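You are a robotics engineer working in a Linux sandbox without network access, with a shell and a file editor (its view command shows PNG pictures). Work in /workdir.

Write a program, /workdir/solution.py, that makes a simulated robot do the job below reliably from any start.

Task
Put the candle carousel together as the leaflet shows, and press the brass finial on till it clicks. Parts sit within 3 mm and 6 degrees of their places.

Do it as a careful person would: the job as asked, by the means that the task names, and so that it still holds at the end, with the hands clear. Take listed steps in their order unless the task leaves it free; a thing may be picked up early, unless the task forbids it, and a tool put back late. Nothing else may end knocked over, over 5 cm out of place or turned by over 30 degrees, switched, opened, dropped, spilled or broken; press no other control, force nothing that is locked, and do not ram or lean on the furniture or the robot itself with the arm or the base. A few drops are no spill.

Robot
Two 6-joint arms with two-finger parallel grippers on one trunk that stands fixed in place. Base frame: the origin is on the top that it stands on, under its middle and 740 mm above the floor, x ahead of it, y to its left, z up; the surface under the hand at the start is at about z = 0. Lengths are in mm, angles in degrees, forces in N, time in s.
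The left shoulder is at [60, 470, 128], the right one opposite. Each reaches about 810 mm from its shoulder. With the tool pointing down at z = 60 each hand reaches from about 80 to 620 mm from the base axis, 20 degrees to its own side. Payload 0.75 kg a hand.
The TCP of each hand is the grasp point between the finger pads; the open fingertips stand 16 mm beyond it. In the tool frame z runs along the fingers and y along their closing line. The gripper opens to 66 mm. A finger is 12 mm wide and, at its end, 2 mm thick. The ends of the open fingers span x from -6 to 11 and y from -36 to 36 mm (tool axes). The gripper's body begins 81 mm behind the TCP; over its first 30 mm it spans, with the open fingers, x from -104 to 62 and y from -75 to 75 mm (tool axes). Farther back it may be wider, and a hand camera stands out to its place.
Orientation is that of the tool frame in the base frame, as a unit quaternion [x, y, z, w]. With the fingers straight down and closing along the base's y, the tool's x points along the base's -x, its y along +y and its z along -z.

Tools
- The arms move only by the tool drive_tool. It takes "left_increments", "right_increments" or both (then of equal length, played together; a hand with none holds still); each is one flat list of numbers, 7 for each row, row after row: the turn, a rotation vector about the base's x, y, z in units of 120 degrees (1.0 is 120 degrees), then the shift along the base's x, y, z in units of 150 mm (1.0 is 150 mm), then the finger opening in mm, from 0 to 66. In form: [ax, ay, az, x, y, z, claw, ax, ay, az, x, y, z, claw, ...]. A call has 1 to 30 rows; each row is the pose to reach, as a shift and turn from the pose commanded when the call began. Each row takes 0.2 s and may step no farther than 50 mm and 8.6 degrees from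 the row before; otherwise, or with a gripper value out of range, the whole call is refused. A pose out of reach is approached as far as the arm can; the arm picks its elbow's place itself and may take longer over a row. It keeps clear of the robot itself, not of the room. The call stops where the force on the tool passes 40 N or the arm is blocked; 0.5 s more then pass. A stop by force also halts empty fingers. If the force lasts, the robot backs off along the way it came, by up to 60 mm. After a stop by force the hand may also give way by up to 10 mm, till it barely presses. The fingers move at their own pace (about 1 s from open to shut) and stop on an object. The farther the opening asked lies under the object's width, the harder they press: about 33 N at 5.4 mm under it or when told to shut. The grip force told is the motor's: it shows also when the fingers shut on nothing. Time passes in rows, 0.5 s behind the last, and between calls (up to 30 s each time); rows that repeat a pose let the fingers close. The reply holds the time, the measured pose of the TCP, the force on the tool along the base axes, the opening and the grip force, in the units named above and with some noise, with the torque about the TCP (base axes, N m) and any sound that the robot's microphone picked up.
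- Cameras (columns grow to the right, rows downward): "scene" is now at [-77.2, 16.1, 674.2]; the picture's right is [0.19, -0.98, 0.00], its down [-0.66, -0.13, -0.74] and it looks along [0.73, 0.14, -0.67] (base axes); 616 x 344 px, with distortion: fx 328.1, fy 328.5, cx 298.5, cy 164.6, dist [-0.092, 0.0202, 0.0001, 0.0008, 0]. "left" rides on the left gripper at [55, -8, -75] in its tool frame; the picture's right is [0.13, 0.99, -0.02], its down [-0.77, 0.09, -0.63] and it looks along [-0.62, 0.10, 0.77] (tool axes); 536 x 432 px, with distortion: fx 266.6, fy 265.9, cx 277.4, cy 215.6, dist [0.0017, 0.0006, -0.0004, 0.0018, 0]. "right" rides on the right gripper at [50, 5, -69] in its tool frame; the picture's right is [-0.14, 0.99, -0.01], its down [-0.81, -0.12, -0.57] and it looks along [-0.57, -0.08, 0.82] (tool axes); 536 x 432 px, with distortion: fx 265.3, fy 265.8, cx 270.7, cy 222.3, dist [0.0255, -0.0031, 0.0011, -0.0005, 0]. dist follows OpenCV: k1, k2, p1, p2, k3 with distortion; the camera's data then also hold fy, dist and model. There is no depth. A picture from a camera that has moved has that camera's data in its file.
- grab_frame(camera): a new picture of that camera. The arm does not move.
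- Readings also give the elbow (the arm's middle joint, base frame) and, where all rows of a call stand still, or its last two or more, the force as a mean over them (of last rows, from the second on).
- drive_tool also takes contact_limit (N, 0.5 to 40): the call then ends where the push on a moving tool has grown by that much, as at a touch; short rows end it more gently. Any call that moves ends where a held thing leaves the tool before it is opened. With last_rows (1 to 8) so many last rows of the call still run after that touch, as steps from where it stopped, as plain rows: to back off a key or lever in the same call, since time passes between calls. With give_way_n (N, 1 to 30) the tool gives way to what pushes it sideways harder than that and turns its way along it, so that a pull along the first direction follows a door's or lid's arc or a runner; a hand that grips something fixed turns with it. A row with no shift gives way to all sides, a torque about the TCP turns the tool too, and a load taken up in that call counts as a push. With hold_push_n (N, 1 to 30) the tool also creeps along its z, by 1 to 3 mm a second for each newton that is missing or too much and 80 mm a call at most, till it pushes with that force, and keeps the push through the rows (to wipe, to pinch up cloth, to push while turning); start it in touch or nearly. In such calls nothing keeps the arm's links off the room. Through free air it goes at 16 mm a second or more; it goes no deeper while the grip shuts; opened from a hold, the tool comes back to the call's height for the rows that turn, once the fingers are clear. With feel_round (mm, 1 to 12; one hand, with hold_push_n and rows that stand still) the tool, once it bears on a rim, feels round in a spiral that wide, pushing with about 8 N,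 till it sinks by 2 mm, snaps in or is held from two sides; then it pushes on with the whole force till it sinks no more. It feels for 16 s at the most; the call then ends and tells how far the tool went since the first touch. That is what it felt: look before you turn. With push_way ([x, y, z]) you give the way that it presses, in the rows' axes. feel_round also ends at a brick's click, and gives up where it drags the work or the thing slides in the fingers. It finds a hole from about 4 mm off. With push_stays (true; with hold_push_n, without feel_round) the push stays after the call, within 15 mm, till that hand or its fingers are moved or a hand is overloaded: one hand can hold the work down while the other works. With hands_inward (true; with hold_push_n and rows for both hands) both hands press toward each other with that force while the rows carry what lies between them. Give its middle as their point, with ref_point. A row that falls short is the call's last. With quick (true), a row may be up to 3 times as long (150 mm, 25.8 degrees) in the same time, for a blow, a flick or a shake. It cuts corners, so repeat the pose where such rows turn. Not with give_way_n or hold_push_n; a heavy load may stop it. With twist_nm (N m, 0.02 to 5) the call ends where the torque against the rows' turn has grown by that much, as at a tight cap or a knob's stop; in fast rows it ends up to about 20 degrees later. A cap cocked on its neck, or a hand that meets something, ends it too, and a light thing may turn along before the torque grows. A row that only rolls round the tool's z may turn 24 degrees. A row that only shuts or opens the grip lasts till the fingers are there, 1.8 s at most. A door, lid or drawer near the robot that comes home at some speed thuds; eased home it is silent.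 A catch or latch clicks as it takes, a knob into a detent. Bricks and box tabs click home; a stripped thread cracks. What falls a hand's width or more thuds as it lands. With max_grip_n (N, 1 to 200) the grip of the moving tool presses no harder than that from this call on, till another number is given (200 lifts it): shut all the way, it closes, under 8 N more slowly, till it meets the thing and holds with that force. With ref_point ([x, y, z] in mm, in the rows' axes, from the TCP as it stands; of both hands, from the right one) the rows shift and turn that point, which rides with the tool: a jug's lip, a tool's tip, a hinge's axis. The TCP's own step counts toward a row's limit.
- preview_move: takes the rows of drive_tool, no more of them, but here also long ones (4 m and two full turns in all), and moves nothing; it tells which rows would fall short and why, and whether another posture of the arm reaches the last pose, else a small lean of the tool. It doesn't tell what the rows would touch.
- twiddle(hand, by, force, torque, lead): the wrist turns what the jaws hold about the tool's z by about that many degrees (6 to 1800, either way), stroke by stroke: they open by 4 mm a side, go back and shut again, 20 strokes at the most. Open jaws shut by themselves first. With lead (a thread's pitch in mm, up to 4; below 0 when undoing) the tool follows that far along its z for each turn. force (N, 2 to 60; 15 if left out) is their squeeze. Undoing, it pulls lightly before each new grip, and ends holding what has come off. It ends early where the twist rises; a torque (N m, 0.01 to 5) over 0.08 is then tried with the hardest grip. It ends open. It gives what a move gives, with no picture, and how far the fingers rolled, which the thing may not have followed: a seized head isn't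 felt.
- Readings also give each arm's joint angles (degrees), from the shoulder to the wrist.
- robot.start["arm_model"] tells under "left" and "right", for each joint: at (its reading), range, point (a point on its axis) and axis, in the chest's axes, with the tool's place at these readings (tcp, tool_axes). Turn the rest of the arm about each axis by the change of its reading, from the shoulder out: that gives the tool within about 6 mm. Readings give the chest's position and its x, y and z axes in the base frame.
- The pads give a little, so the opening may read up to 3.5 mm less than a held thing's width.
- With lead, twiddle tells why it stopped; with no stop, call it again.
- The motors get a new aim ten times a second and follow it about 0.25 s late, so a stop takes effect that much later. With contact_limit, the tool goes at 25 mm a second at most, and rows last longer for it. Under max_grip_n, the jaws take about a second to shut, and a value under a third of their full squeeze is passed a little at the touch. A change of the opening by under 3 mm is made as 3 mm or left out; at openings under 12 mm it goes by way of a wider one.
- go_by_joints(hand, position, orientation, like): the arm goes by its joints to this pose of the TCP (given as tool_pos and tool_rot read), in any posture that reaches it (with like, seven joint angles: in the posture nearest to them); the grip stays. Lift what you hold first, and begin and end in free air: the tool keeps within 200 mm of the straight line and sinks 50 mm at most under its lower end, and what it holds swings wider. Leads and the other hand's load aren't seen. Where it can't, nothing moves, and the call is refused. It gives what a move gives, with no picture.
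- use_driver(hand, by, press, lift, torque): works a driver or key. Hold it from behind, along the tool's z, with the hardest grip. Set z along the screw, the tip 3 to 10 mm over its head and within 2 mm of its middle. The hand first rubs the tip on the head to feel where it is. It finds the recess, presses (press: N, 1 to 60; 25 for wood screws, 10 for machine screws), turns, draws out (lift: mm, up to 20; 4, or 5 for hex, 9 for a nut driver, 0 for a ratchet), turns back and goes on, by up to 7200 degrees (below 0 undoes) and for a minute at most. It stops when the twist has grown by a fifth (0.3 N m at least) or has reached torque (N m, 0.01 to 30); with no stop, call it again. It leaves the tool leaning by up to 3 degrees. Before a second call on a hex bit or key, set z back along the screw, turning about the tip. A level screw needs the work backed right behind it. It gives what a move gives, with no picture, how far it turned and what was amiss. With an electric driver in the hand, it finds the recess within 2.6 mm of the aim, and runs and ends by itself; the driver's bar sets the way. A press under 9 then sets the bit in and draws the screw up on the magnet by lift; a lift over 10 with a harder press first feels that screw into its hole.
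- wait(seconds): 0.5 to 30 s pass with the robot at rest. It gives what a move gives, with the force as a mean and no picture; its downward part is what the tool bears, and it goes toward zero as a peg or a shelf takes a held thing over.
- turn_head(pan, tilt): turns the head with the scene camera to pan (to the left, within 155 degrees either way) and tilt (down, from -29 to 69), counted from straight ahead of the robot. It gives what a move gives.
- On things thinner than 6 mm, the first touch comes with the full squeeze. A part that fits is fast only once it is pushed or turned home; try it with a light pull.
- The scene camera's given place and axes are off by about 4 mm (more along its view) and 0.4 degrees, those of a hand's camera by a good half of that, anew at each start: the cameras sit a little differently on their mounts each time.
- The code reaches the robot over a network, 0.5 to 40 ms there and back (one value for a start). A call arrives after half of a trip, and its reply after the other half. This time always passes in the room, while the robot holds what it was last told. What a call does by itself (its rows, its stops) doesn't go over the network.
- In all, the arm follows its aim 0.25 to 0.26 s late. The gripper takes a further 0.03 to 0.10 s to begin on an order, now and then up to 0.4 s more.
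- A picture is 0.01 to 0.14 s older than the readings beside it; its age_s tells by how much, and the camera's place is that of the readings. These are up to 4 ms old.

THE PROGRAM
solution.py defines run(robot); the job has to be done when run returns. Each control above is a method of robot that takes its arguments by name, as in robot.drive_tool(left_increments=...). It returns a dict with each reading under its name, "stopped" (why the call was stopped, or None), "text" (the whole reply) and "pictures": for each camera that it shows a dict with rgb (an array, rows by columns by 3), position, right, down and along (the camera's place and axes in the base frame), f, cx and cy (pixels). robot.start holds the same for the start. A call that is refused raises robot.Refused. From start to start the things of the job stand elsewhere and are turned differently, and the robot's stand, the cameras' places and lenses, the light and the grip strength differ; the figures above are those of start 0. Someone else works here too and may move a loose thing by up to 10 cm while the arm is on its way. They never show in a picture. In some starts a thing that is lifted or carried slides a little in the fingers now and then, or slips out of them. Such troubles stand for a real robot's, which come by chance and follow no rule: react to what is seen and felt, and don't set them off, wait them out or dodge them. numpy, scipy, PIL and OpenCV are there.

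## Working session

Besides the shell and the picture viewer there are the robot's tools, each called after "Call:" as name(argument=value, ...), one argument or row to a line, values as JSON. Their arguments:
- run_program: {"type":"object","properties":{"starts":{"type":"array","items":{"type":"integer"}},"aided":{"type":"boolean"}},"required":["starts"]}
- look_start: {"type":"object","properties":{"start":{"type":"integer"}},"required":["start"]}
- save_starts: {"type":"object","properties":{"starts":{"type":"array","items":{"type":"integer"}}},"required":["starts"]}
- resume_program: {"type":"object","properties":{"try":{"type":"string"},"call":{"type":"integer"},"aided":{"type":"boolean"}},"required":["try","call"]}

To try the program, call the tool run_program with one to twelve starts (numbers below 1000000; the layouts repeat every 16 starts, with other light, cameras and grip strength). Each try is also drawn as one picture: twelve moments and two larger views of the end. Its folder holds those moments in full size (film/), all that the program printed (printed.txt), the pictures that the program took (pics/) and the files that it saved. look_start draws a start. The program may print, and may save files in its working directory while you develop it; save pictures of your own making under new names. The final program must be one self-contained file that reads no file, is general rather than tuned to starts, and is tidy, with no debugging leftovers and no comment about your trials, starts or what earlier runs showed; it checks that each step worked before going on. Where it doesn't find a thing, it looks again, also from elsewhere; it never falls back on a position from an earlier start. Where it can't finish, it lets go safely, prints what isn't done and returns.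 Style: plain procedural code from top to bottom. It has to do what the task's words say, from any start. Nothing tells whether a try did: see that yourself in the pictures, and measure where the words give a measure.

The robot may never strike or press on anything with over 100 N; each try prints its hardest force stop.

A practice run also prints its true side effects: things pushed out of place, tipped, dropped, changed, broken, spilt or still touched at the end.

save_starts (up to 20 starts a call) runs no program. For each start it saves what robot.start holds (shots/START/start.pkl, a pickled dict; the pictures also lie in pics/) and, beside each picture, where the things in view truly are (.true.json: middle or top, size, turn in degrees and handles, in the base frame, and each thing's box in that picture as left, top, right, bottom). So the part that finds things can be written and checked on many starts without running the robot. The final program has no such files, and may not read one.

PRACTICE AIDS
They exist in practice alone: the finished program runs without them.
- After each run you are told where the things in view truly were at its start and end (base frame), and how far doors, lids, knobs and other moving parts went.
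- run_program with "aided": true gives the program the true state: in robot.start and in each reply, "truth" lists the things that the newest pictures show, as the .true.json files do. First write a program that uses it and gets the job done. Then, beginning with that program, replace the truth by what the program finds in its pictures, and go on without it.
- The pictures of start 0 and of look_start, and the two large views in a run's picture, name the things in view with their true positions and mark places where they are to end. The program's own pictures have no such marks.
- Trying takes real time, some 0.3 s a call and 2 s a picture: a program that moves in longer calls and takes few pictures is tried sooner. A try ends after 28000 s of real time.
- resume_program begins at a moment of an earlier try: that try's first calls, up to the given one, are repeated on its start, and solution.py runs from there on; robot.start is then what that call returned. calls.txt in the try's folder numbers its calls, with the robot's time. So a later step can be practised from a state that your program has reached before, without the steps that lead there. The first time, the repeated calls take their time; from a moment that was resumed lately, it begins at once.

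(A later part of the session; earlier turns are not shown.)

```bash
cd /workdir; cat dev/src/70_* dev/src/75_* 
```

```text
# ---------------------------------------------------------------- keeping clear of things

ROOMY = 32  # the clearance that quick moves need
FIST = np.array([(0, 0, -20, 45), (0, 35, -85, 45), (0, -35, -85, 45), (-65, 0, -120, 50), (0, 0, -160, 45)])


class Trouble(Exception):
    """A step did not go as planned."""


def partner(world, arm):
    return world.arms[arm is world.arms[0]]


def thinned(points, pitch):
    return points[np.unique((points / pitch).round() @ [1, 1e3, 1e6], return_index=True)[1]]


def part_balls(part):
    return np.insert(thinned(part.shape.skin, 10), 3, 1, 1)


def bulk_of(arm):
    """The hand and what it holds, as balls in the tool's frame."""
    return np.vstack([hand_balls(arm.gap)] + ([carried(arm.load.pose, part_balls(arm.load))] if arm.load else []))


def surroundings(world, but=(), floor=0):
    """The things that stand about; unknown ones may reach up to the floor. Postures of the other arm go into room.company."""
    skipped = [*but, *(arm.load for arm in world.arms)]
    points = np.vstack([-1000 * Z] + [apply(place_of(body), body.shape.skin) for body in world.bodies
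                                      if body.known and body not in skipped])
    fine, coarse = (cKDTree(cloud, 48, balanced_tree=False) for cloud in (points, thinned(points, 7)))
    return Record(world=world, fine=fine, coarse=coarse, floor=floor, company=[])


def gaps(room, bulk, enough):
    """How far each ball is from the table and the things on it."""
    radii = bulk[..., 3]
    distances = bulk[..., 2] - place_of(room.world.table)[2, 3] - room.floor * (bulk[..., 0] > 220)
    for small, large, tree in ((0, 6, room.fine), (6, 14, room.coarse), (14, 50, room.coarse)):
        group = (radii > small) & (radii <= large)
        distances[group] = np.minimum(distances[group], tree.query(bulk[group][:, :3], distance_upper_bound=large + enough)[0])
    return np.minimum(distances - radii, enough)


def clearance(room, arm, joints, bulk):
    """How far an arm is from everything, up to ROOMY, for any number of postures."""
    result, valid = np.full(joints.shape[:-1], -99.0), np.isfinite(joints).all(-1)
    result[valid] = gaps(room, arm_balls(arm, joints[valid], bulk), ROOMY).min(-1)
    ours = arm_balls(arm, joints[valid], FIST)[:, :, None]
    for other in room.company:
        theirs = arm_balls(partner(room.world, arm), other, FIST)
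        apart = norm(ours[..., :3] - theirs[:, :3], axis=-1) - ours[..., 3] - theirs[:, 3]
        result[valid] = np.minimum(result[valid], apart.min((1, 2)) - 15)
    return result


def bend_of(joints):
    return 1 if joints[4] > 0 else -1


def way_out(room, arm, joints, bulk):
    """The best straight way from a posture into the open: where it ends, and its tightest spot."""
    tool, lengths = tool_at(arm, joints), np.arange(7, 170, 7)
    back, home = -tool[:3, 2], unit((SHOULDERS[arm.name] - tool[:3, 3]) * [1, 1, 0])
    ways = unit([Z, Z + back, back, back * [1, 1, 0.3], 2 * Z + home, Z + home])
    paths = joints_for(arm, shift(ways[:, None] * lengths[:, None]) @ tool, bend_of(joints))
    smooth = abs(np.diff(paths, axis=1, prepend=np.broadcast_to(joints, (len(ways), 1, 6)))).max(2) < 15
    paths[~(smooth & (leeway(paths) > min(0, leeway(joints) - 1)))] = np.nan
    free = clearance(room, arm, paths, bulk)
    tightest = np.minimum.accumulate(free, axis=1)
    merits = 25 * np.tanh(tightest / 6) + np.minimum(tightest, 14) + 0.6 * free - 0.03 * lengths
    best = np.unravel_index(merits.argmax(), merits.shape)
    return Record(joints=paths[best], tightest=tightest[best], free=free[best])


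def route(room, arm, start, goal, bulk):
    """Postures to pass on the way from one posture to another, with the arm raised as far as needed."""
    def tightest(a, b):
        return clearance(room, arm, np.linspace(a, b, int(abs(b - a) @ [0.5, 0.5, 0.4, 0.15, 0.2, 0.1]) + 2), bulk).min()

    wanted = min(tightest(start, start), tightest(goal, goal)) - 3
    best, stops = tightest(start, goal), [goal]
    for height in np.linspace(8, 60, 90):
        if best >= wanted:
            break
        shares = np.sort(np.clip(room.world.random.uniform(-0.5, 1.5, (room.world.random.integers(1, 3), 6)), 0, 1), 0)
        raised = start + (goal - start) * shares
        raised[:, 1:3] -= room.world.random.uniform((0.2, -0.7), (1, 0.7), (len(raised), 2)) * height
        tried = [*np.clip(raised, LOWEST + 3, HIGHEST - 3), goal]
        free = min(tightest(a, b) for a, b in zip([start] + tried, tried))
        if free > best and leeway(np.array(tried[:-1])).min() > -6:
            best, stops = free, tried
    if best < min(12, wanted):
        raise Trouble(f"the {arm.name} arm has no free way")
    return stops


# ---------------------------------------------------------------- moving the arms
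# Friction gives each joint some play: it follows its aim only once that leads by enough. Both the middle and the
# width of the play grow with the weight that the joint bears. Figures are in degrees and N m, one for each joint.

WEIGHTS = ((1, (20, 0, 200), 7.8), (2, (0, 0, 150), 7.4), (5, (-9, 0, -111), 8.3))  # link, where on it, N
SAG = np.array([0, 0.147, 0.11, 0.7, 0.2, 0])
PLAY, PLAY_BY_WEIGHT = np.array([0.15, 0.3, 0.5, 0.25, 0.25, 0.22]), np.array([0, 0.1, 0, 0, 0, 0])
DROOP = np.array([0, 0.32, 0, 0, 0, 0])
SCATTER = np.array([0.07, 0.11, 0.15, 0.15, 0.16, 0.14])
STIFFNESS = np.array([2.5, 6, 6.5, 1.2, 3.7, 0.2])


def lag(arm, joints, sides):
    """How far the joints stand from their aims after moving up (side 1) or down (-1), or in the middle of their play (0)."""
    chain = frames(arm, joints)
    torques = sum(-weight / 1000 * levers(arm, joints, apply(chain[..., j, :, :], np.array(at)))[..., 2, :] * (np.arange(6) <= j)
                  for j, at, weight in WEIGHTS)
    learnt = arm.lags[0] * (1 - sides) / 2 + arm.lags[1] * (1 + sides) / 2
    return DROOP + SAG * torques - sides * (PLAY + PLAY_BY_WEIGHT * abs(torques)) + learnt


def aim_for(arm, joints, sides):
    return joints - arm.offsets - lag(arm, joints, sides)


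def command(world, arm, control, aim, **arguments):
    """Calls the robot, and keeps track of the arm's aim and of its load."""
    try:
        reply = control(**arguments)
    except world.robot.Refused as refusal:
        raise Trouble(f"the {arm.name} arm refused a move: {refusal}") from refusal
    take_readings(world, reply)
    halted = reply["stopped"] or "commanded pose is now" in reply["text"]
    arm.aim = arm.reading if halted else aim
    world.clicks += "click" in reply["text"].lower()
    if arm.load and arm.claw == 0 and arm.gap < arm.held_gap / 3:
        lost, arm.load = arm.load, None
        forget(world, lost)
        raise Trouble(f"the {lost.name} slipped out of the fingers")
    if halted:
        raise Trouble(f"the {arm.name} arm stopped short: {reply['stopped']}")


def swing(world, arm, joints):
    """A quick move through open space."""
    aim = aim_for(arm, joints, np.sign(joints - posture(arm)))
    tool = frames(arm, aim)[-1]
    command(world, arm, world.robot.go_by_joints, aim, hand=arm.name, position=tool[:3, 3].tolist(),
            orientation=Rotation.from_matrix(tool[:3, :3]).as_quat().tolist(), like=np.insert(aim * arm.signs, 2, 0).tolist())
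    note("swing", arm.name, joints.round(), "err", posture(arm) - joints)  # DEV


def drive(world, arm, aims, **options):
    """Plays the aims as rows; long steps are cut up."""
    tools = frames(arm, [arm.aim, *aims])[:, -1]
    strides = [max(norm(d[:3]) / 45, norm(d[3:]) / DEG / 8) for d in map(untwist, inverse(tools[:-1]) @ tools[1:])]
    aims = np.vstack([np.linspace(a, b, int(stride) + 2)[1:] for a, b, stride in zip([arm.aim, *aims], aims, strides)])
    for batch in np.array_split(aims, (len(aims) + 29) // 30):
        start, tools = frames(arm, arm.aim)[-1], frames(arm, batch)[:, -1]
        turns = Rotation.from_matrix(tools[:, :3, :3] @ start[:3, :3].T).as_rotvec(degrees=True)
        rows = np.c_[turns / 120, (tools[:, :3, 3] - start[:3, 3]) / 150, np.full(len(batch), arm.claw)]
        command(world, arm, world.robot.drive_tool, batch[-1], **{arm.name + "_increments": rows.round(7).ravel().tolist()}, **options)


def set_claw(world, arm, opening, **options):
    arm.claw = float(min(opening, 66))
    drive(world, arm, [arm.aim] * 2, **options)


def follow(world, arm, path, freely=True):
    """Leads the joints along postures; those that are to stay rest in the middle of their play. Free moves teach the lags."""
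    start = posture(arm)
    path = np.vstack([start, path])
    sides = np.sign(np.diff(path, axis=0)) * (np.ptp(path, axis=0) > 0.02)
    aims = aim_for(arm, path[1:], sides)
    drive(world, arm, [aim_for(arm, start, 0.7 * sides[0]), *aims, aims[-1]])
    note("motion", arm.name, start, path[-1], posture(arm), sides[-1], arm.reading - arm.aim, len(path), freely)  # DEV
    if freely:
        stuck = (posture(arm) - start) * sides[-1] < 0.03
        surprise = np.clip(posture(arm) - path[-1] - 0.1 * stuck * sides[-1], -0.5, 0.5)
        arm.lags += 0.25 * surprise * (sides[-1] == [[-1], [1]])


def glide(world, arm, goal, pace=8, freely=True):
    """Moves the tool straight to a pose, by so many millimetres a row."""
    tool = place_of(arm.hand)
    way = untwist(inverse(tool) @ goal)
    rows = int(max(norm(way[:3]), norm(way[3:]) * 150) / pace) + 1
    path = joints_for(arm, tool @ twist(np.linspace(0 * way, way, rows + 1)[1:]), bend_of(posture(arm)))
    if leeway(path).min() < -5 or abs(np.diff([posture(arm), *path], axis=0)).max() > 30:
        raise Trouble(f"a pose is out of the {arm.name} arm's reach")
    follow(world, arm, path, freely)
    note("glide", arm.name, (goal[:3, 3] - tool[:3, 3]).round(), "err", place_of(arm.hand)[:3, 3] - goal[:3, 3], "F", world.reply[arm.name + "_contact_force"])  # DEV


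def line_up(world, arm, goal, tip, within):
    """Brings a point that rides with the tool closely to its place, each time with the few joints that serve best."""
    weights = 1 / errors((within, within, 1.5), 1.0)
    for count in range(14):
        tool = place_of(arm.hand)
        miss = np.r_[apply(goal, tip) - apply(tool, tip), untwist(goal @ inverse(tool))[3:]] * weights
        if max(norm(miss[:2]), abs(miss[2]), norm(miss[3:])) < 1:
            break
        J = weights[:, None] * levers(arm, posture(arm), apply(tool, tip)) * DEG
        choices = np.array(list(product((0, 1), repeat=6))[1:])
        steps = np.linalg.pinv(J * choices[:, None]) @ miss
        costs = ((steps @ J.T - miss) ** 2).sum(1) + 0.3 * choices @ ((J * SCATTER) ** 2).sum(0)
        follow(world, arm, posture(arm) + steps[costs.argmin()])
    note("line_up", count, miss[:3] / weights[:3])  # DEV


def press(world, arm, point, force):
    """Leans on what is under the point with about that force, by giving each joint its share of it."""
    torques = force @ levers(arm, posture(arm), point)[:3] / 1000
    follow(world, arm, posture(arm) + np.outer((0.5, 1), torques / STIFFNESS), freely=False)


def back_out(world, arm):
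    """Leaves a tight spot on a straight way."""
    room = surroundings(world)
    if clearance(room, arm, posture(arm)[None], bulk_of(arm))[0] < ROOMY - 8:
        room.company = [posture(partner(world, arm))]
        way = way_out(room, arm, posture(arm), bulk_of(arm))
        if np.isfinite(way.joints).all():
            glide(world, arm, tool_at(arm, way.joints))


def travel(world, arm, joints, floor=0):
    """Goes to a posture in the open, round whatever is in the way."""
    if abs(joints - posture(arm)).max() > 0.5:
        back_out(world, arm)
        room = surroundings(world, floor=floor)
        room.company = [posture(partner(world, arm))]
        for stop in route(room, arm, posture(arm), joints, bulk_of(arm)):
            swing(world, arm, stop)


def park(world, arm):
    travel(world, arm, solve(arm, shift(SHOULDERS[arm.name] + [270, 0, 160]) @ pointing(0, 20)))
```

```bash
cd /workdir; cat dev/src/80_* dev/src/85_* 
```

```text
# ---------------------------------------------------------------- looking

def take_view(world, arm):
    """A new picture from a hand's camera, or from the head's if no arm is given."""
    camera = arm.name if arm else "scene"
    view = new_view(world, world.robot.grab_frame(camera=camera)["pictures"][camera], arm)
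    if arm and arm.gap > 65 and not arm.fingers.known:
        arm.fingers.known = track(world, arm.fingers, [view], 0.5)
    return view


def track(world, thing, views, least=0.33):
    """Refines a thing's pose from the views, if it shows in them about where it is thought to be."""
    fitted = fit(world, thing, views)
    found = fitted.quality * fitted.count / (fitted.count + 8) > least
    before = place_of(thing)  # DEV
    if found:
        adopt(world, fitted)
    note("track", thing.name, found, fitted.quality, fitted.count, untwist(inverse(before) @ place_of(thing)) / errors(1, 1))  # DEV
    return found


def viewpoint(world, room, arm, points, wants, distance, liking, screen=None):
    """The posture from which an arm's camera sees most of what is wanted, and how well it sees each point.

    liking rates places for the camera; the screen is more balls that will be in the way."""
    random, count = world.random, 5000
    targets = points[random.choice(len(points), count, p=wants / wants.sum())]
    tools = pointing(heading(targets - SHOULDERS[arm.name]) + random.uniform(-70, 70, count),
                     random.uniform(-10, 75, count), random.normal(0, 60, count))
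    sights = unit(random.uniform((-0.4, -0.4, 1), (0.4, 0.3, 1), (count, 3))) * random.uniform(1, 1.6, (count, 1)) * distance
    tools[:, :3, 3] = targets - (tools @ arm.camera.pose @ shift(sights))[:, :3, 3]
    joints = joints_for(arm, tools, 1)
    joints = np.vstack([posture(arm), joints[(leeway(joints) > 6) & (tools[:, 2, 3] > room.floor + ROOMY + 10)]])
    cameras = tool_at(arm, joints) @ arm.camera.pose
    local = apply(inverse(cameras), points)
    pixels = project(arm.lens, local)
    seen = read_at(clear_of(arm.lens, carried(inverse(arm.camera.pose), bulk_of(arm))), pixels)
    seen *= in_picture(arm.lens, pixels) * np.minimum(1, distance / norm(local, axis=2)) ** 1.5
    likes = liking(cameras[:, :3, 3]) * (1 - abs(joints - joints[0]).max(1) / 900) * np.where(np.arange(len(joints)), 1, 1.15)
    order = np.argsort(-likes * (seen @ wants))[:500]
    best = Record(merit=0)
    for i in order[clearance(room, arm, joints[order], bulk_of(arm)) >= ROOMY - 1][:40]:
        eye = cameras[i, :3, 3]
        if likes[i] * seen[i] @ wants > best.merit:
            seen[i] *= ~behind_things(world, eye, points + 3 * unit(eye - points), [a.load for a in world.arms])
            if screen is not None:
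                seen[i] *= ~behind_balls(screen - [*eye, 0], points - eye)
            best = max(best, Record(merit=likes[i] * seen[i] @ wants, joints=joints[i], seen=seen[i]), key=lambda view: view.merit)
    return best


def look_over_table(world, count, hints=()):
    """Pictures of the table from the head and from so many places of the hands, above all round the hints."""
    spots = np.array(list(product(range(250, 800, 35), range(-600, 601, 35), [20.0])))
    spots = spots[room_on_table(world, spots) > 0]
    wants = np.where(spots[:, 0] > 330, 1, 0.3) + sum(8 * np.exp(-(norm(spots - hint, axis=1) / 130) ** 2) for hint in hints)
    for arm in world.arms:
        park(world, arm)
    views, eyes = [take_view(world, None)], [0 * Z]
    floor = max([0] + [part.shape.corners[:, 2].max() for part in world.parts if not part.known])
    for _ in range(count):
        room, options = surroundings(world, floor=floor), []
        for arm in world.arms:
            room.company = [posture(partner(world, arm))]
            options.append(viewpoint(world, room, arm, spots, wants, 250, lambda places: np.tanh(
                norm(places[:, None] - eyes, axis=2).min(1) / 70)))
        best = int(options[1].merit > options[0].merit)
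        if options[best].merit > 0:
            travel(world, world.arms[best], options[best].joints, floor)
            views.append(take_view(world, world.arms[best]))
            eyes.append(place_of(views[-1])[:3, 3])
            wants *= 1 - 0.6 * options[best].seen
            for body in world.bodies[:3]:
                if body.known:
                    track(world, body, views[-1:], 0.38)
    return views


def calibrate(world):
    """Finds the furniture from the head, then learns each arm's errors from how its camera sees the base."""
    base = world.bodies[0]
    for arm in world.arms:
        park(world, arm)
    take_readings(world, world.robot.turn_head(pan=world.random.uniform(-3, 3), tilt=50))
    scene = take_view(world, None)
    if not all([find(world, name, [scene], 0.25) for name in ("base", "leaflet")]):
        raise Trouble("the base or the leaflet was not found")
    find_table_edges(world, scene)
    for arm in world.arms:
        rim, eyes = apply(place_of(base), spokes(24) * 100 + Z * 30), [0 * Z]
        for _ in range(3):
            view = viewpoint(world, surroundings(world, floor=180), arm, rim, np.ones(len(rim)), 270, lambda places: np.tanh(
                norm(places[:, None] - eyes, axis=2).min(1) / 120))
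            if not view.merit:
                raise Trouble("the base is out of sight")
            travel(world, arm, view.joints, 180)
            if not track(world, base, [take_view(world, arm)], 0.42):
                raise Trouble("the base is not where it was seen")
            eyes.append(place_of(arm.camera)[:3, 3])
        park(world, arm)
    if not track(world, base, [take_view(world, None)], 0.33):
        raise Trouble("the base has moved")


def best_views(world, thing, views):
    return sorted(views, key=lambda view: -len(showing(world, view, thing)))[:4]


def still_there(world, body, views):
    """False only if the views show the thing's place well, and not the thing."""
    fitted = fit(world, body, best_views(world, body, views))
    note("still", body.name, fitted.quality, fitted.count)  # DEV
    if fitted.quality > 0.33:
        adopt(world, fitted)
    return fitted.count < 50 or fitted.quality > (0.4 if body.name == "base" else 0.27)


def find_base_again(world, views):
    """The base has been moved, with all that is on it."""
    base, riders = world.bodies[0], [part for part in world.parts if part.seat]
    before = base.pose
    for body in (base, *riders):
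        body.known = False
    found = find(world, "base", views, 0.35)
    quarters = round(heading((inverse(base.pose) @ before)[:3, 0]) / 90)
    put(world, base, world.table, base.pose @ turn(Z, 90 * quarters) if found else before, (3, 3, 0), (0, 0, 2))
    for body in (base, *riders):
        body.known = True
    if not (found and track(world, base, best_views(world, base, views))):
        raise Trouble("the base was not found")


def settle(world, part):
    """Counts a part as fitted if it is in one of its seats."""
    for seat in free_seats(world, part.name, HOMES):
        off = inverse(seat_pose(seat)) @ place_of(part)
        yaw = heading(off[:3, 0])
        skew = wrap(yaw, {"vane": 360, "cross": 90}.get(part.name, 1e-6))
        carrier_fitted = seat.carrier.name == "base" or seat.carrier.seat
        if norm(off[:3, 3]) < 15: note("settle", part.name, off[:3, 3], angle(off[:3, 2], Z), skew)  # DEV
        if carrier_fitted and norm(off[:3, 3]) < 2.2 and angle(off[:3, 2], Z) < 5 and abs(skew) < 9:
            part.seat = seat
            put(world, part, seat.carrier, seat.pose @ turn(Z, yaw), 0.3, (1, 1, 3))
            return True
    return False


def survey(world, count, hints=()):
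    """Looks the table over, checks what is known, and searches for the rest."""
    unsettle(world)
    views = look_over_table(world, count, hints)
    if not still_there(world, world.bodies[0], views):
        find_base_again(world, views)
    for body in world.bodies[1:]:
        if body.known and body.name != "leaflet" and body.parent.name != "hand" and not still_there(world, body, views):
            forget(world, body)
    for name in ("pillar tray", "vane tray"):
        find(world, name, views, 0.25)
    for least in (0.55, 0.5, 0.45):
        for name in ("spindle", "cross", "hub", "toadstool", "tree", "candle", "pillar", "vane", "finial"):
            find(world, name, views, least + (0.1 if name == "vane" else 0))
    for part in world.parts:
        if part.known and not part.seat and part.parent.name != "hand" and settle(world, part):
            track(world, part, best_views(world, part, views))
    snapshot(world, "survey", views)  # DEV


def unsettle(world):
    """Allows that the base has been pushed a little, and that the spindle and the hub have rocked and turned."""
    loosen(world, world.bodies[0], (1.5, 1.5, 0), (0, 0, 1))
    for part in named(world, "spindle") + named(world, "hub"):
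        if part.seat:
            loosen(world, part, (0.1, 0.1, 0.05), (0.5, 0.5, 3), place_of(part)[:3, 3])


def track_carousel(world, views):
    """Finds the base, the spindle and the hub anew after they may have been touched."""
    unsettle(world)
    if not track(world, world.bodies[0], views, 0.38):
        raise Trouble("the base is not where it was")
    for part in named(world, "spindle") + named(world, "hub") + named(world, "vane"):
        if part.seat:
            track(world, part, views)


def track_load(world, arm, views):
    """Finds how the held part lies in the fingers; it may have slid, or swung square to the pads."""
    part = arm.load
    spot = apply(inverse(part.pose), PAD)
    across = part.pose[:3, 1] * np.sign(part.pose[1, 1]) if part.name in ("vane", "cross") else unit(Y - part.pose[:3, 2] * part.pose[1, 2])
    swing = unit(np.cross(across, Y)) * angle(across, Y) * DEG
    poses = [shift(PAD) @ twist([0, 0, 0, *(swing * share)]) @ shift(-PAD) @ part.pose
             for share in np.linspace(0, 1, int(norm(swing) / DEG / 8) + 1)]

    def quality(trial):
        pose, mm = trial
        put(world, part, arm.hand, pose)
        loosen(world, part, mm, 2 * mm, apply(place_of(part), spot))
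        return fit(world, part, views).quality - 0.01 * mm

    quality(max(product(poses, (1.5, 5)), key=quality))
    if not track(world, part, views):
        put(world, part, arm.hand, poses[0], 2, 4)
        return False
    return True


def watch(world, arm, postures, points):
    """Brings the other hand's camera to where it sees the points from the side, clear of the arm's postures."""
    room, tool = surroundings(world), tool_at(arm, postures[-1])
    room.company = [posture(arm), *postures]
    middle = points.mean(0)
    own = unit(middle - apply(tool, arm.camera.pose[:3, 3]))

    def liking(places):
        sights = unit(middle - places)
        return (0.2 + norm(np.cross(sights, own), axis=1)) * np.exp(-((sights[:, 2] + 0.55) / 0.6) ** 2)

    view = viewpoint(world, room, partner(world, arm), points, np.ones(len(points)), 170, liking, carried(tool, hand_balls(arm.gap)))
    if not view.merit:
        raise Trouble("the other hand finds no place to watch from")
    travel(world, partner(world, arm), view.joints)


# ---------------------------------------------------------------- planning how to take a part and where to put it

# For each part: its width between the pads, the turns that leave it alike, and the spots (x, z) to take it by, the best first.
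ROUND = range(0, 360, 10)
HOLDS = {"spindle": (9.6, (0, 180), ((0, 70), (0, 100))), "toadstool": (27.8, ROUND, ((0, 38.6),)),
         "tree": (26, ROUND, ((0, 22), (0, 37))), "pillar": (17.6, ROUND, ((0, 64.5), (0, 113))),
         "candle": (14.1, ROUND, ((0, 42), (0, 56))), "cross": (22, (0, 90, 180, 270), ((30, 5), (46, 5))),
         "hub": (53, ROUND, ((0, 10),)), "vane": (11.4, (0,), ((14, 6.5), (28, 6.5), (42, 6.5))),
         "finial": (21.4, ROUND, ((0, 25.6),))}
PAD = np.array([3, 0, 8.5])  # the spot between the fingers that holds a part, in the tool's frame


def width_of(world, name):
    return HOLDS[name][0] * world.size


def spots_of(world, name):
    return np.insert(HOLDS[name][2], 1, 0, 1) * world.size


def room_in_hand(world, name, tools):
    """How far a part stays from all of the hand but the pads, for tool poses in the part's frame."""
    hand = hand_balls(width_of(world, name))
    hand = carried(tools, hand[hand[:, 2] < -20])
    return (cKDTree(world.shapes[name].skin).query(hand[..., :3], distance_upper_bound=50)[0] - hand[..., 3]).min(1)


def grips(world, name):
    """The proper ways to hold a part: the tool's poses in the part's frame, and what speaks against each."""
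    spots = spots_of(world, name)
    courses = range(0, 180, 15) if name == "spindle" else (0,) if HOLDS[name][1] is ROUND else (0, 180)
    spot, course, tilt, roll = np.array(list(product(range(len(spots)), courses, range(0, 130, 6), (0, 180)))).T
    tools = shift(spots[spot]) @ pointing(course, tilt, roll) @ shift(-PAD)
    free = room_in_hand(world, name, tools)
    costs = 0.5 * spot + 0.6 * (roll > 0) + (np.maximum(0, tilt - 40) / 25) ** 2 + np.exp(-free / 2)
    return Record(tools=tools[free > 0.5], costs=costs[free > 0.5])


def stations(room, arm, tools, opening, lift):
    """How awkward it is to stand at each of the tool poses and to rise from there, and the postures for it."""
    low, high = (np.stack([joints_for(arm, shift(Z * z) @ tools, bend) for bend in (1, -1)]) for z in (0, lift))
    ease = np.minimum(leeway(low), leeway(high))
    costs = 4 * np.exp(-ease / 3) + (low[..., 3] / 130) ** 2 + (abs(high - low).max(-1) / 30) ** 2
    costs = np.where(ease > 1, costs, np.inf)
    low, high = (np.where((costs[0] <= costs[1])[..., None], *joints) for joints in (low, high))
    costs = costs.min(0)
    for joints in (low, high):
        valid = np.isfinite(costs)
        bulk = arm_balls(arm, joints[valid], hand_balls(min(66, opening)))
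        free = gaps(room, bulk, 14)
        crowding = (bulk[..., 3] / 8 * (np.exp(-free / 4) - np.exp(-14 / 4))).sum(1)
        costs[valid] += np.where(free.min(1) > 0, crowding, np.inf)
    return costs, low


def best_stations(world, room, arm, name, pose, tools, lift):
    """For each grip, the best of the part's like turns to stand at: its cost, the part's pose and the posture."""
    poses = pose @ turn(Z, HOLDS[name][1])
    costs, joints = stations(room, arm, poses[:, None] @ tools, width_of(world, name) + 12, lift)
    best = costs.argmin(0), np.arange(len(tools))
    return Record(costs=costs[best], poses=poses[best[0]], joints=joints[best])


def seat_pose(seat):
    return place_of(seat.carrier) @ seat.pose


def free_seats(world, name, table):
    """The seats in which, as far as is known, nothing stands."""
    taken = np.array([-1000 * Z] + [place_of(part)[:3, 3] for part in world.parts
                                    if (part.seat if table is HOMES else part.known and part.parent.name != "hand")])
    free = [seat for seat in seats(world, name, table) if norm(taken - seat_pose(seat)[:3, 3], axis=1).min() > 4]
    if name == "spindle":  # its two holes are to lie side by side before the arm that brings the figures
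        for seat in free:
            seat.pose = seat.pose @ turn(Z, 90 + heading(apply(inverse(seat_pose(seat)), SHOULDERS["left"])))
    return free


def remoteness(name, pose):
    """Pillars and candles go first to the seats that are farthest from the arm on their tray's side."""
    return norm(pose[:3, 3] - SHOULDERS["right"]) / 20 if name in ("pillar", "candle") else 0


def gate_over(room, arm, joints, seat, bulk):
    """The way from the open to just above a seat, if there is one."""
    hover = joints_for(arm, shift(Z * (seat.depth + 12)) @ tool_at(arm, joints), bend_of(joints))
    gate = way_out(room, arm, hover, bulk)
    return gate if gate.tightest > 1 and gate.free > 12 else None


def proper_picks(world, arm, name):
    """Picks whose grip also serves in a free seat. A pillar or candle may go on from its seat to a farther one."""
    held, homes, room = grips(world, name), free_seats(world, name, HOMES), surroundings(world)
    goals = [best_stations(world, room, arm, name, seat_pose(seat), held.tools, seat.depth + 12) for seat in homes]
    for part in named(world, name):
        pose = place_of(part)
        onward = [(seat, goal) for seat, goal in zip(homes, goals)
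                  if not part.seat or remoteness(name, seat_pose(seat)) > remoteness(name, pose) + 3]
        if part.known and any(np.isfinite(goal.costs).any() for _, goal in onward):
            pick = best_stations(world, surroundings(world, [part]), arm, name, pose, held.tools, 25)
            whim = part.setbacks * 2 * world.random.uniform(0.5, 1.5, len(held.tools))
            for seat, goal in onward:
                costs = pick.costs + held.costs + goal.costs + whim + 4 * bool(part.seat) - remoteness(name, seat_pose(seat))
                for i in np.argsort(costs)[:4]:
                    yield Record(cost=costs[i], part=part, arm=arm, joints=pick.joints[i], seat=seat, goal=goal.joints[i],
                                 grip=inverse(pose) @ pick.poses[i] @ held.tools[i])


def rough_picks(world, arm, name):
    """Picks that serve only to lay a part down in a better way; the fingers may close on it askew."""
    for part in named(world, name):
        if part.known and not part.seat:
            pose = place_of(part)
            course, tilt, roll = np.array(list(product(range(-90, 91, 10), range(0, 75, 6), range(-90, 91, 15)))).T
            tools = pointing(course + heading(middle_of(part) - SHOULDERS[arm.name]), tilt, roll)
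            tools = np.vstack([shift(spot + Z * rise) @ tools @ shift(-PAD) for spot in apply(pose, spots_of(world, name))
                               for rise in (0, 2.5)])
            held = inverse(pose) @ tools
            skews = np.arcsin(norm(held[:, [0, 2] if name in ("vane", "cross") else [2], 1], axis=1).clip(0, 1)) / DEG
            tools, held, skews = (rows[skews < 55] for rows in (tools, held, skews))
            costs, joints = stations(surroundings(world, [part]), arm, tools, width_of(world, name) + 16, 20)
            costs += 40 + (skews / 15) ** 2 + part.setbacks * 2 * world.random.uniform(0.5, 1.5, len(costs))
            for i in np.argsort(costs)[:60]:
                yield Record(cost=costs[i], part=part, arm=arm, joints=joints[i], seat=None, grip=held[i])


def plan_pick(world, name):
    """Chooses a part, an arm, a grip, how wide to open the fingers and the way in."""
    room = surroundings(world)
    for picks in (proper_picks, rough_picks):
        options = [pick for arm in world.arms for pick in picks(world, arm, name) if np.isfinite(pick.cost)]
        for pick in sorted(options, key=lambda pick: pick.cost):
            rest = surroundings(world, [pick.part])
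            loaded = np.vstack([hand_balls(width_of(world, name)), carried(inverse(pick.grip), part_balls(pick.part))])
            if pick.seat and not gate_over(rest, pick.arm, pick.goal, pick.seat, loaded + [0, 0, 0, 1]):
                continue
            for spare in (26, 18, 12):
                pick.opening = min(66, width_of(world, name) + spare)
                hand = hand_balls(pick.opening)
                pick.gate = way_out(room, pick.arm, pick.joints, hand)
                tightest = min(pick.gate.tightest, *clearance(room, pick.arm, pick.joints[None], hand))
                if tightest > (spare - 12) / 6 and pick.gate.free > 12:
                    return pick
    raise Trouble(f"no grip reaches the {name}")


def resting_places(world, part):
    """Free spots on the table, as seats without depth, and the free seats in the part's rack."""
    rests = RESTS[part.name][STEADY[part.name]]
    rests = shift(np.outer(-apply(rests, part.shape.corners)[..., 2].min(1), Z)) @ rests
    spots = world.random.uniform((250, -560, 0), (680, 560, 0), (6000, 3))
    poses = shift(spots) @ turn(Z, world.random.uniform(0, 360, len(spots))) @ np.resize(rests, (len(spots), 4, 4))
    points = apply(poses, some(part.shape.skin, 20))
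    free = surroundings(world).coarse.query(apply(place_of(world.table), points), distance_upper_bound=25)[0].min(1) > 25
    poses = poses[free & (room_on_table(world, points).min(1) > 50)]
    return free_seats(world, part.name, RACKS) + [Record(carrier=world.table, pose=pose, depth=0) for pose in poses[:600]]


def plan_place(world, arm):
    """Chooses where the held part goes: home if the grip allows it, else to a place from which another grip does."""
    part, room, homes = arm.load, surroundings(world), free_seats(world, arm.load.name, HOMES)

    def options_for(places):
        goals = [best_stations(world, room, arm, part.name, seat_pose(seat), inverse(part.pose)[None], seat.depth + 12)
                 for seat in places]
        return [Record(cost=goal.costs[0], joints=goal.joints[0], carrier=seat.carrier, depth=seat.depth,
                       pose=inverse(place_of(seat.carrier)) @ goal.poses[0], home=places is homes)
                for seat, goal in zip(places, goals) if np.isfinite(goal.costs[0])]

    def first_open(options):
        for seat in sorted(options, key=lambda seat: seat.cost - seat.home * remoteness(part.name, seat_pose(seat))):
            seat.gate = np.isfinite(seat.cost) and gate_over(room, arm, seat.joints, seat, bulk_of(arm))
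            if seat.gate:
                return seat

    if part.misses < 3 and (seat := first_open(options_for(homes))):
        return seat
    held = grips(world, part.name)
    finals = [held.costs + np.min([best_stations(world, room, other, part.name, seat_pose(seat), held.tools, seat.depth + 12).costs
                                   for seat in homes], 0) for other in world.arms]
    options = sorted(options_for(resting_places(world, part)), key=lambda seat: seat.cost - 5 * bool(seat.depth))[:120]
    for seat in options:
        seat.cost += min((best_stations(world, room, other, part.name, seat_pose(seat), held.tools[best], 25).costs + costs[best]).min()
                         for other, costs in zip(world.arms, finals) for best in [np.argsort(costs)[:12]])
    if seat := first_open(options):
        return seat
    raise Trouble(f"there is no place for the {part.name}")
```

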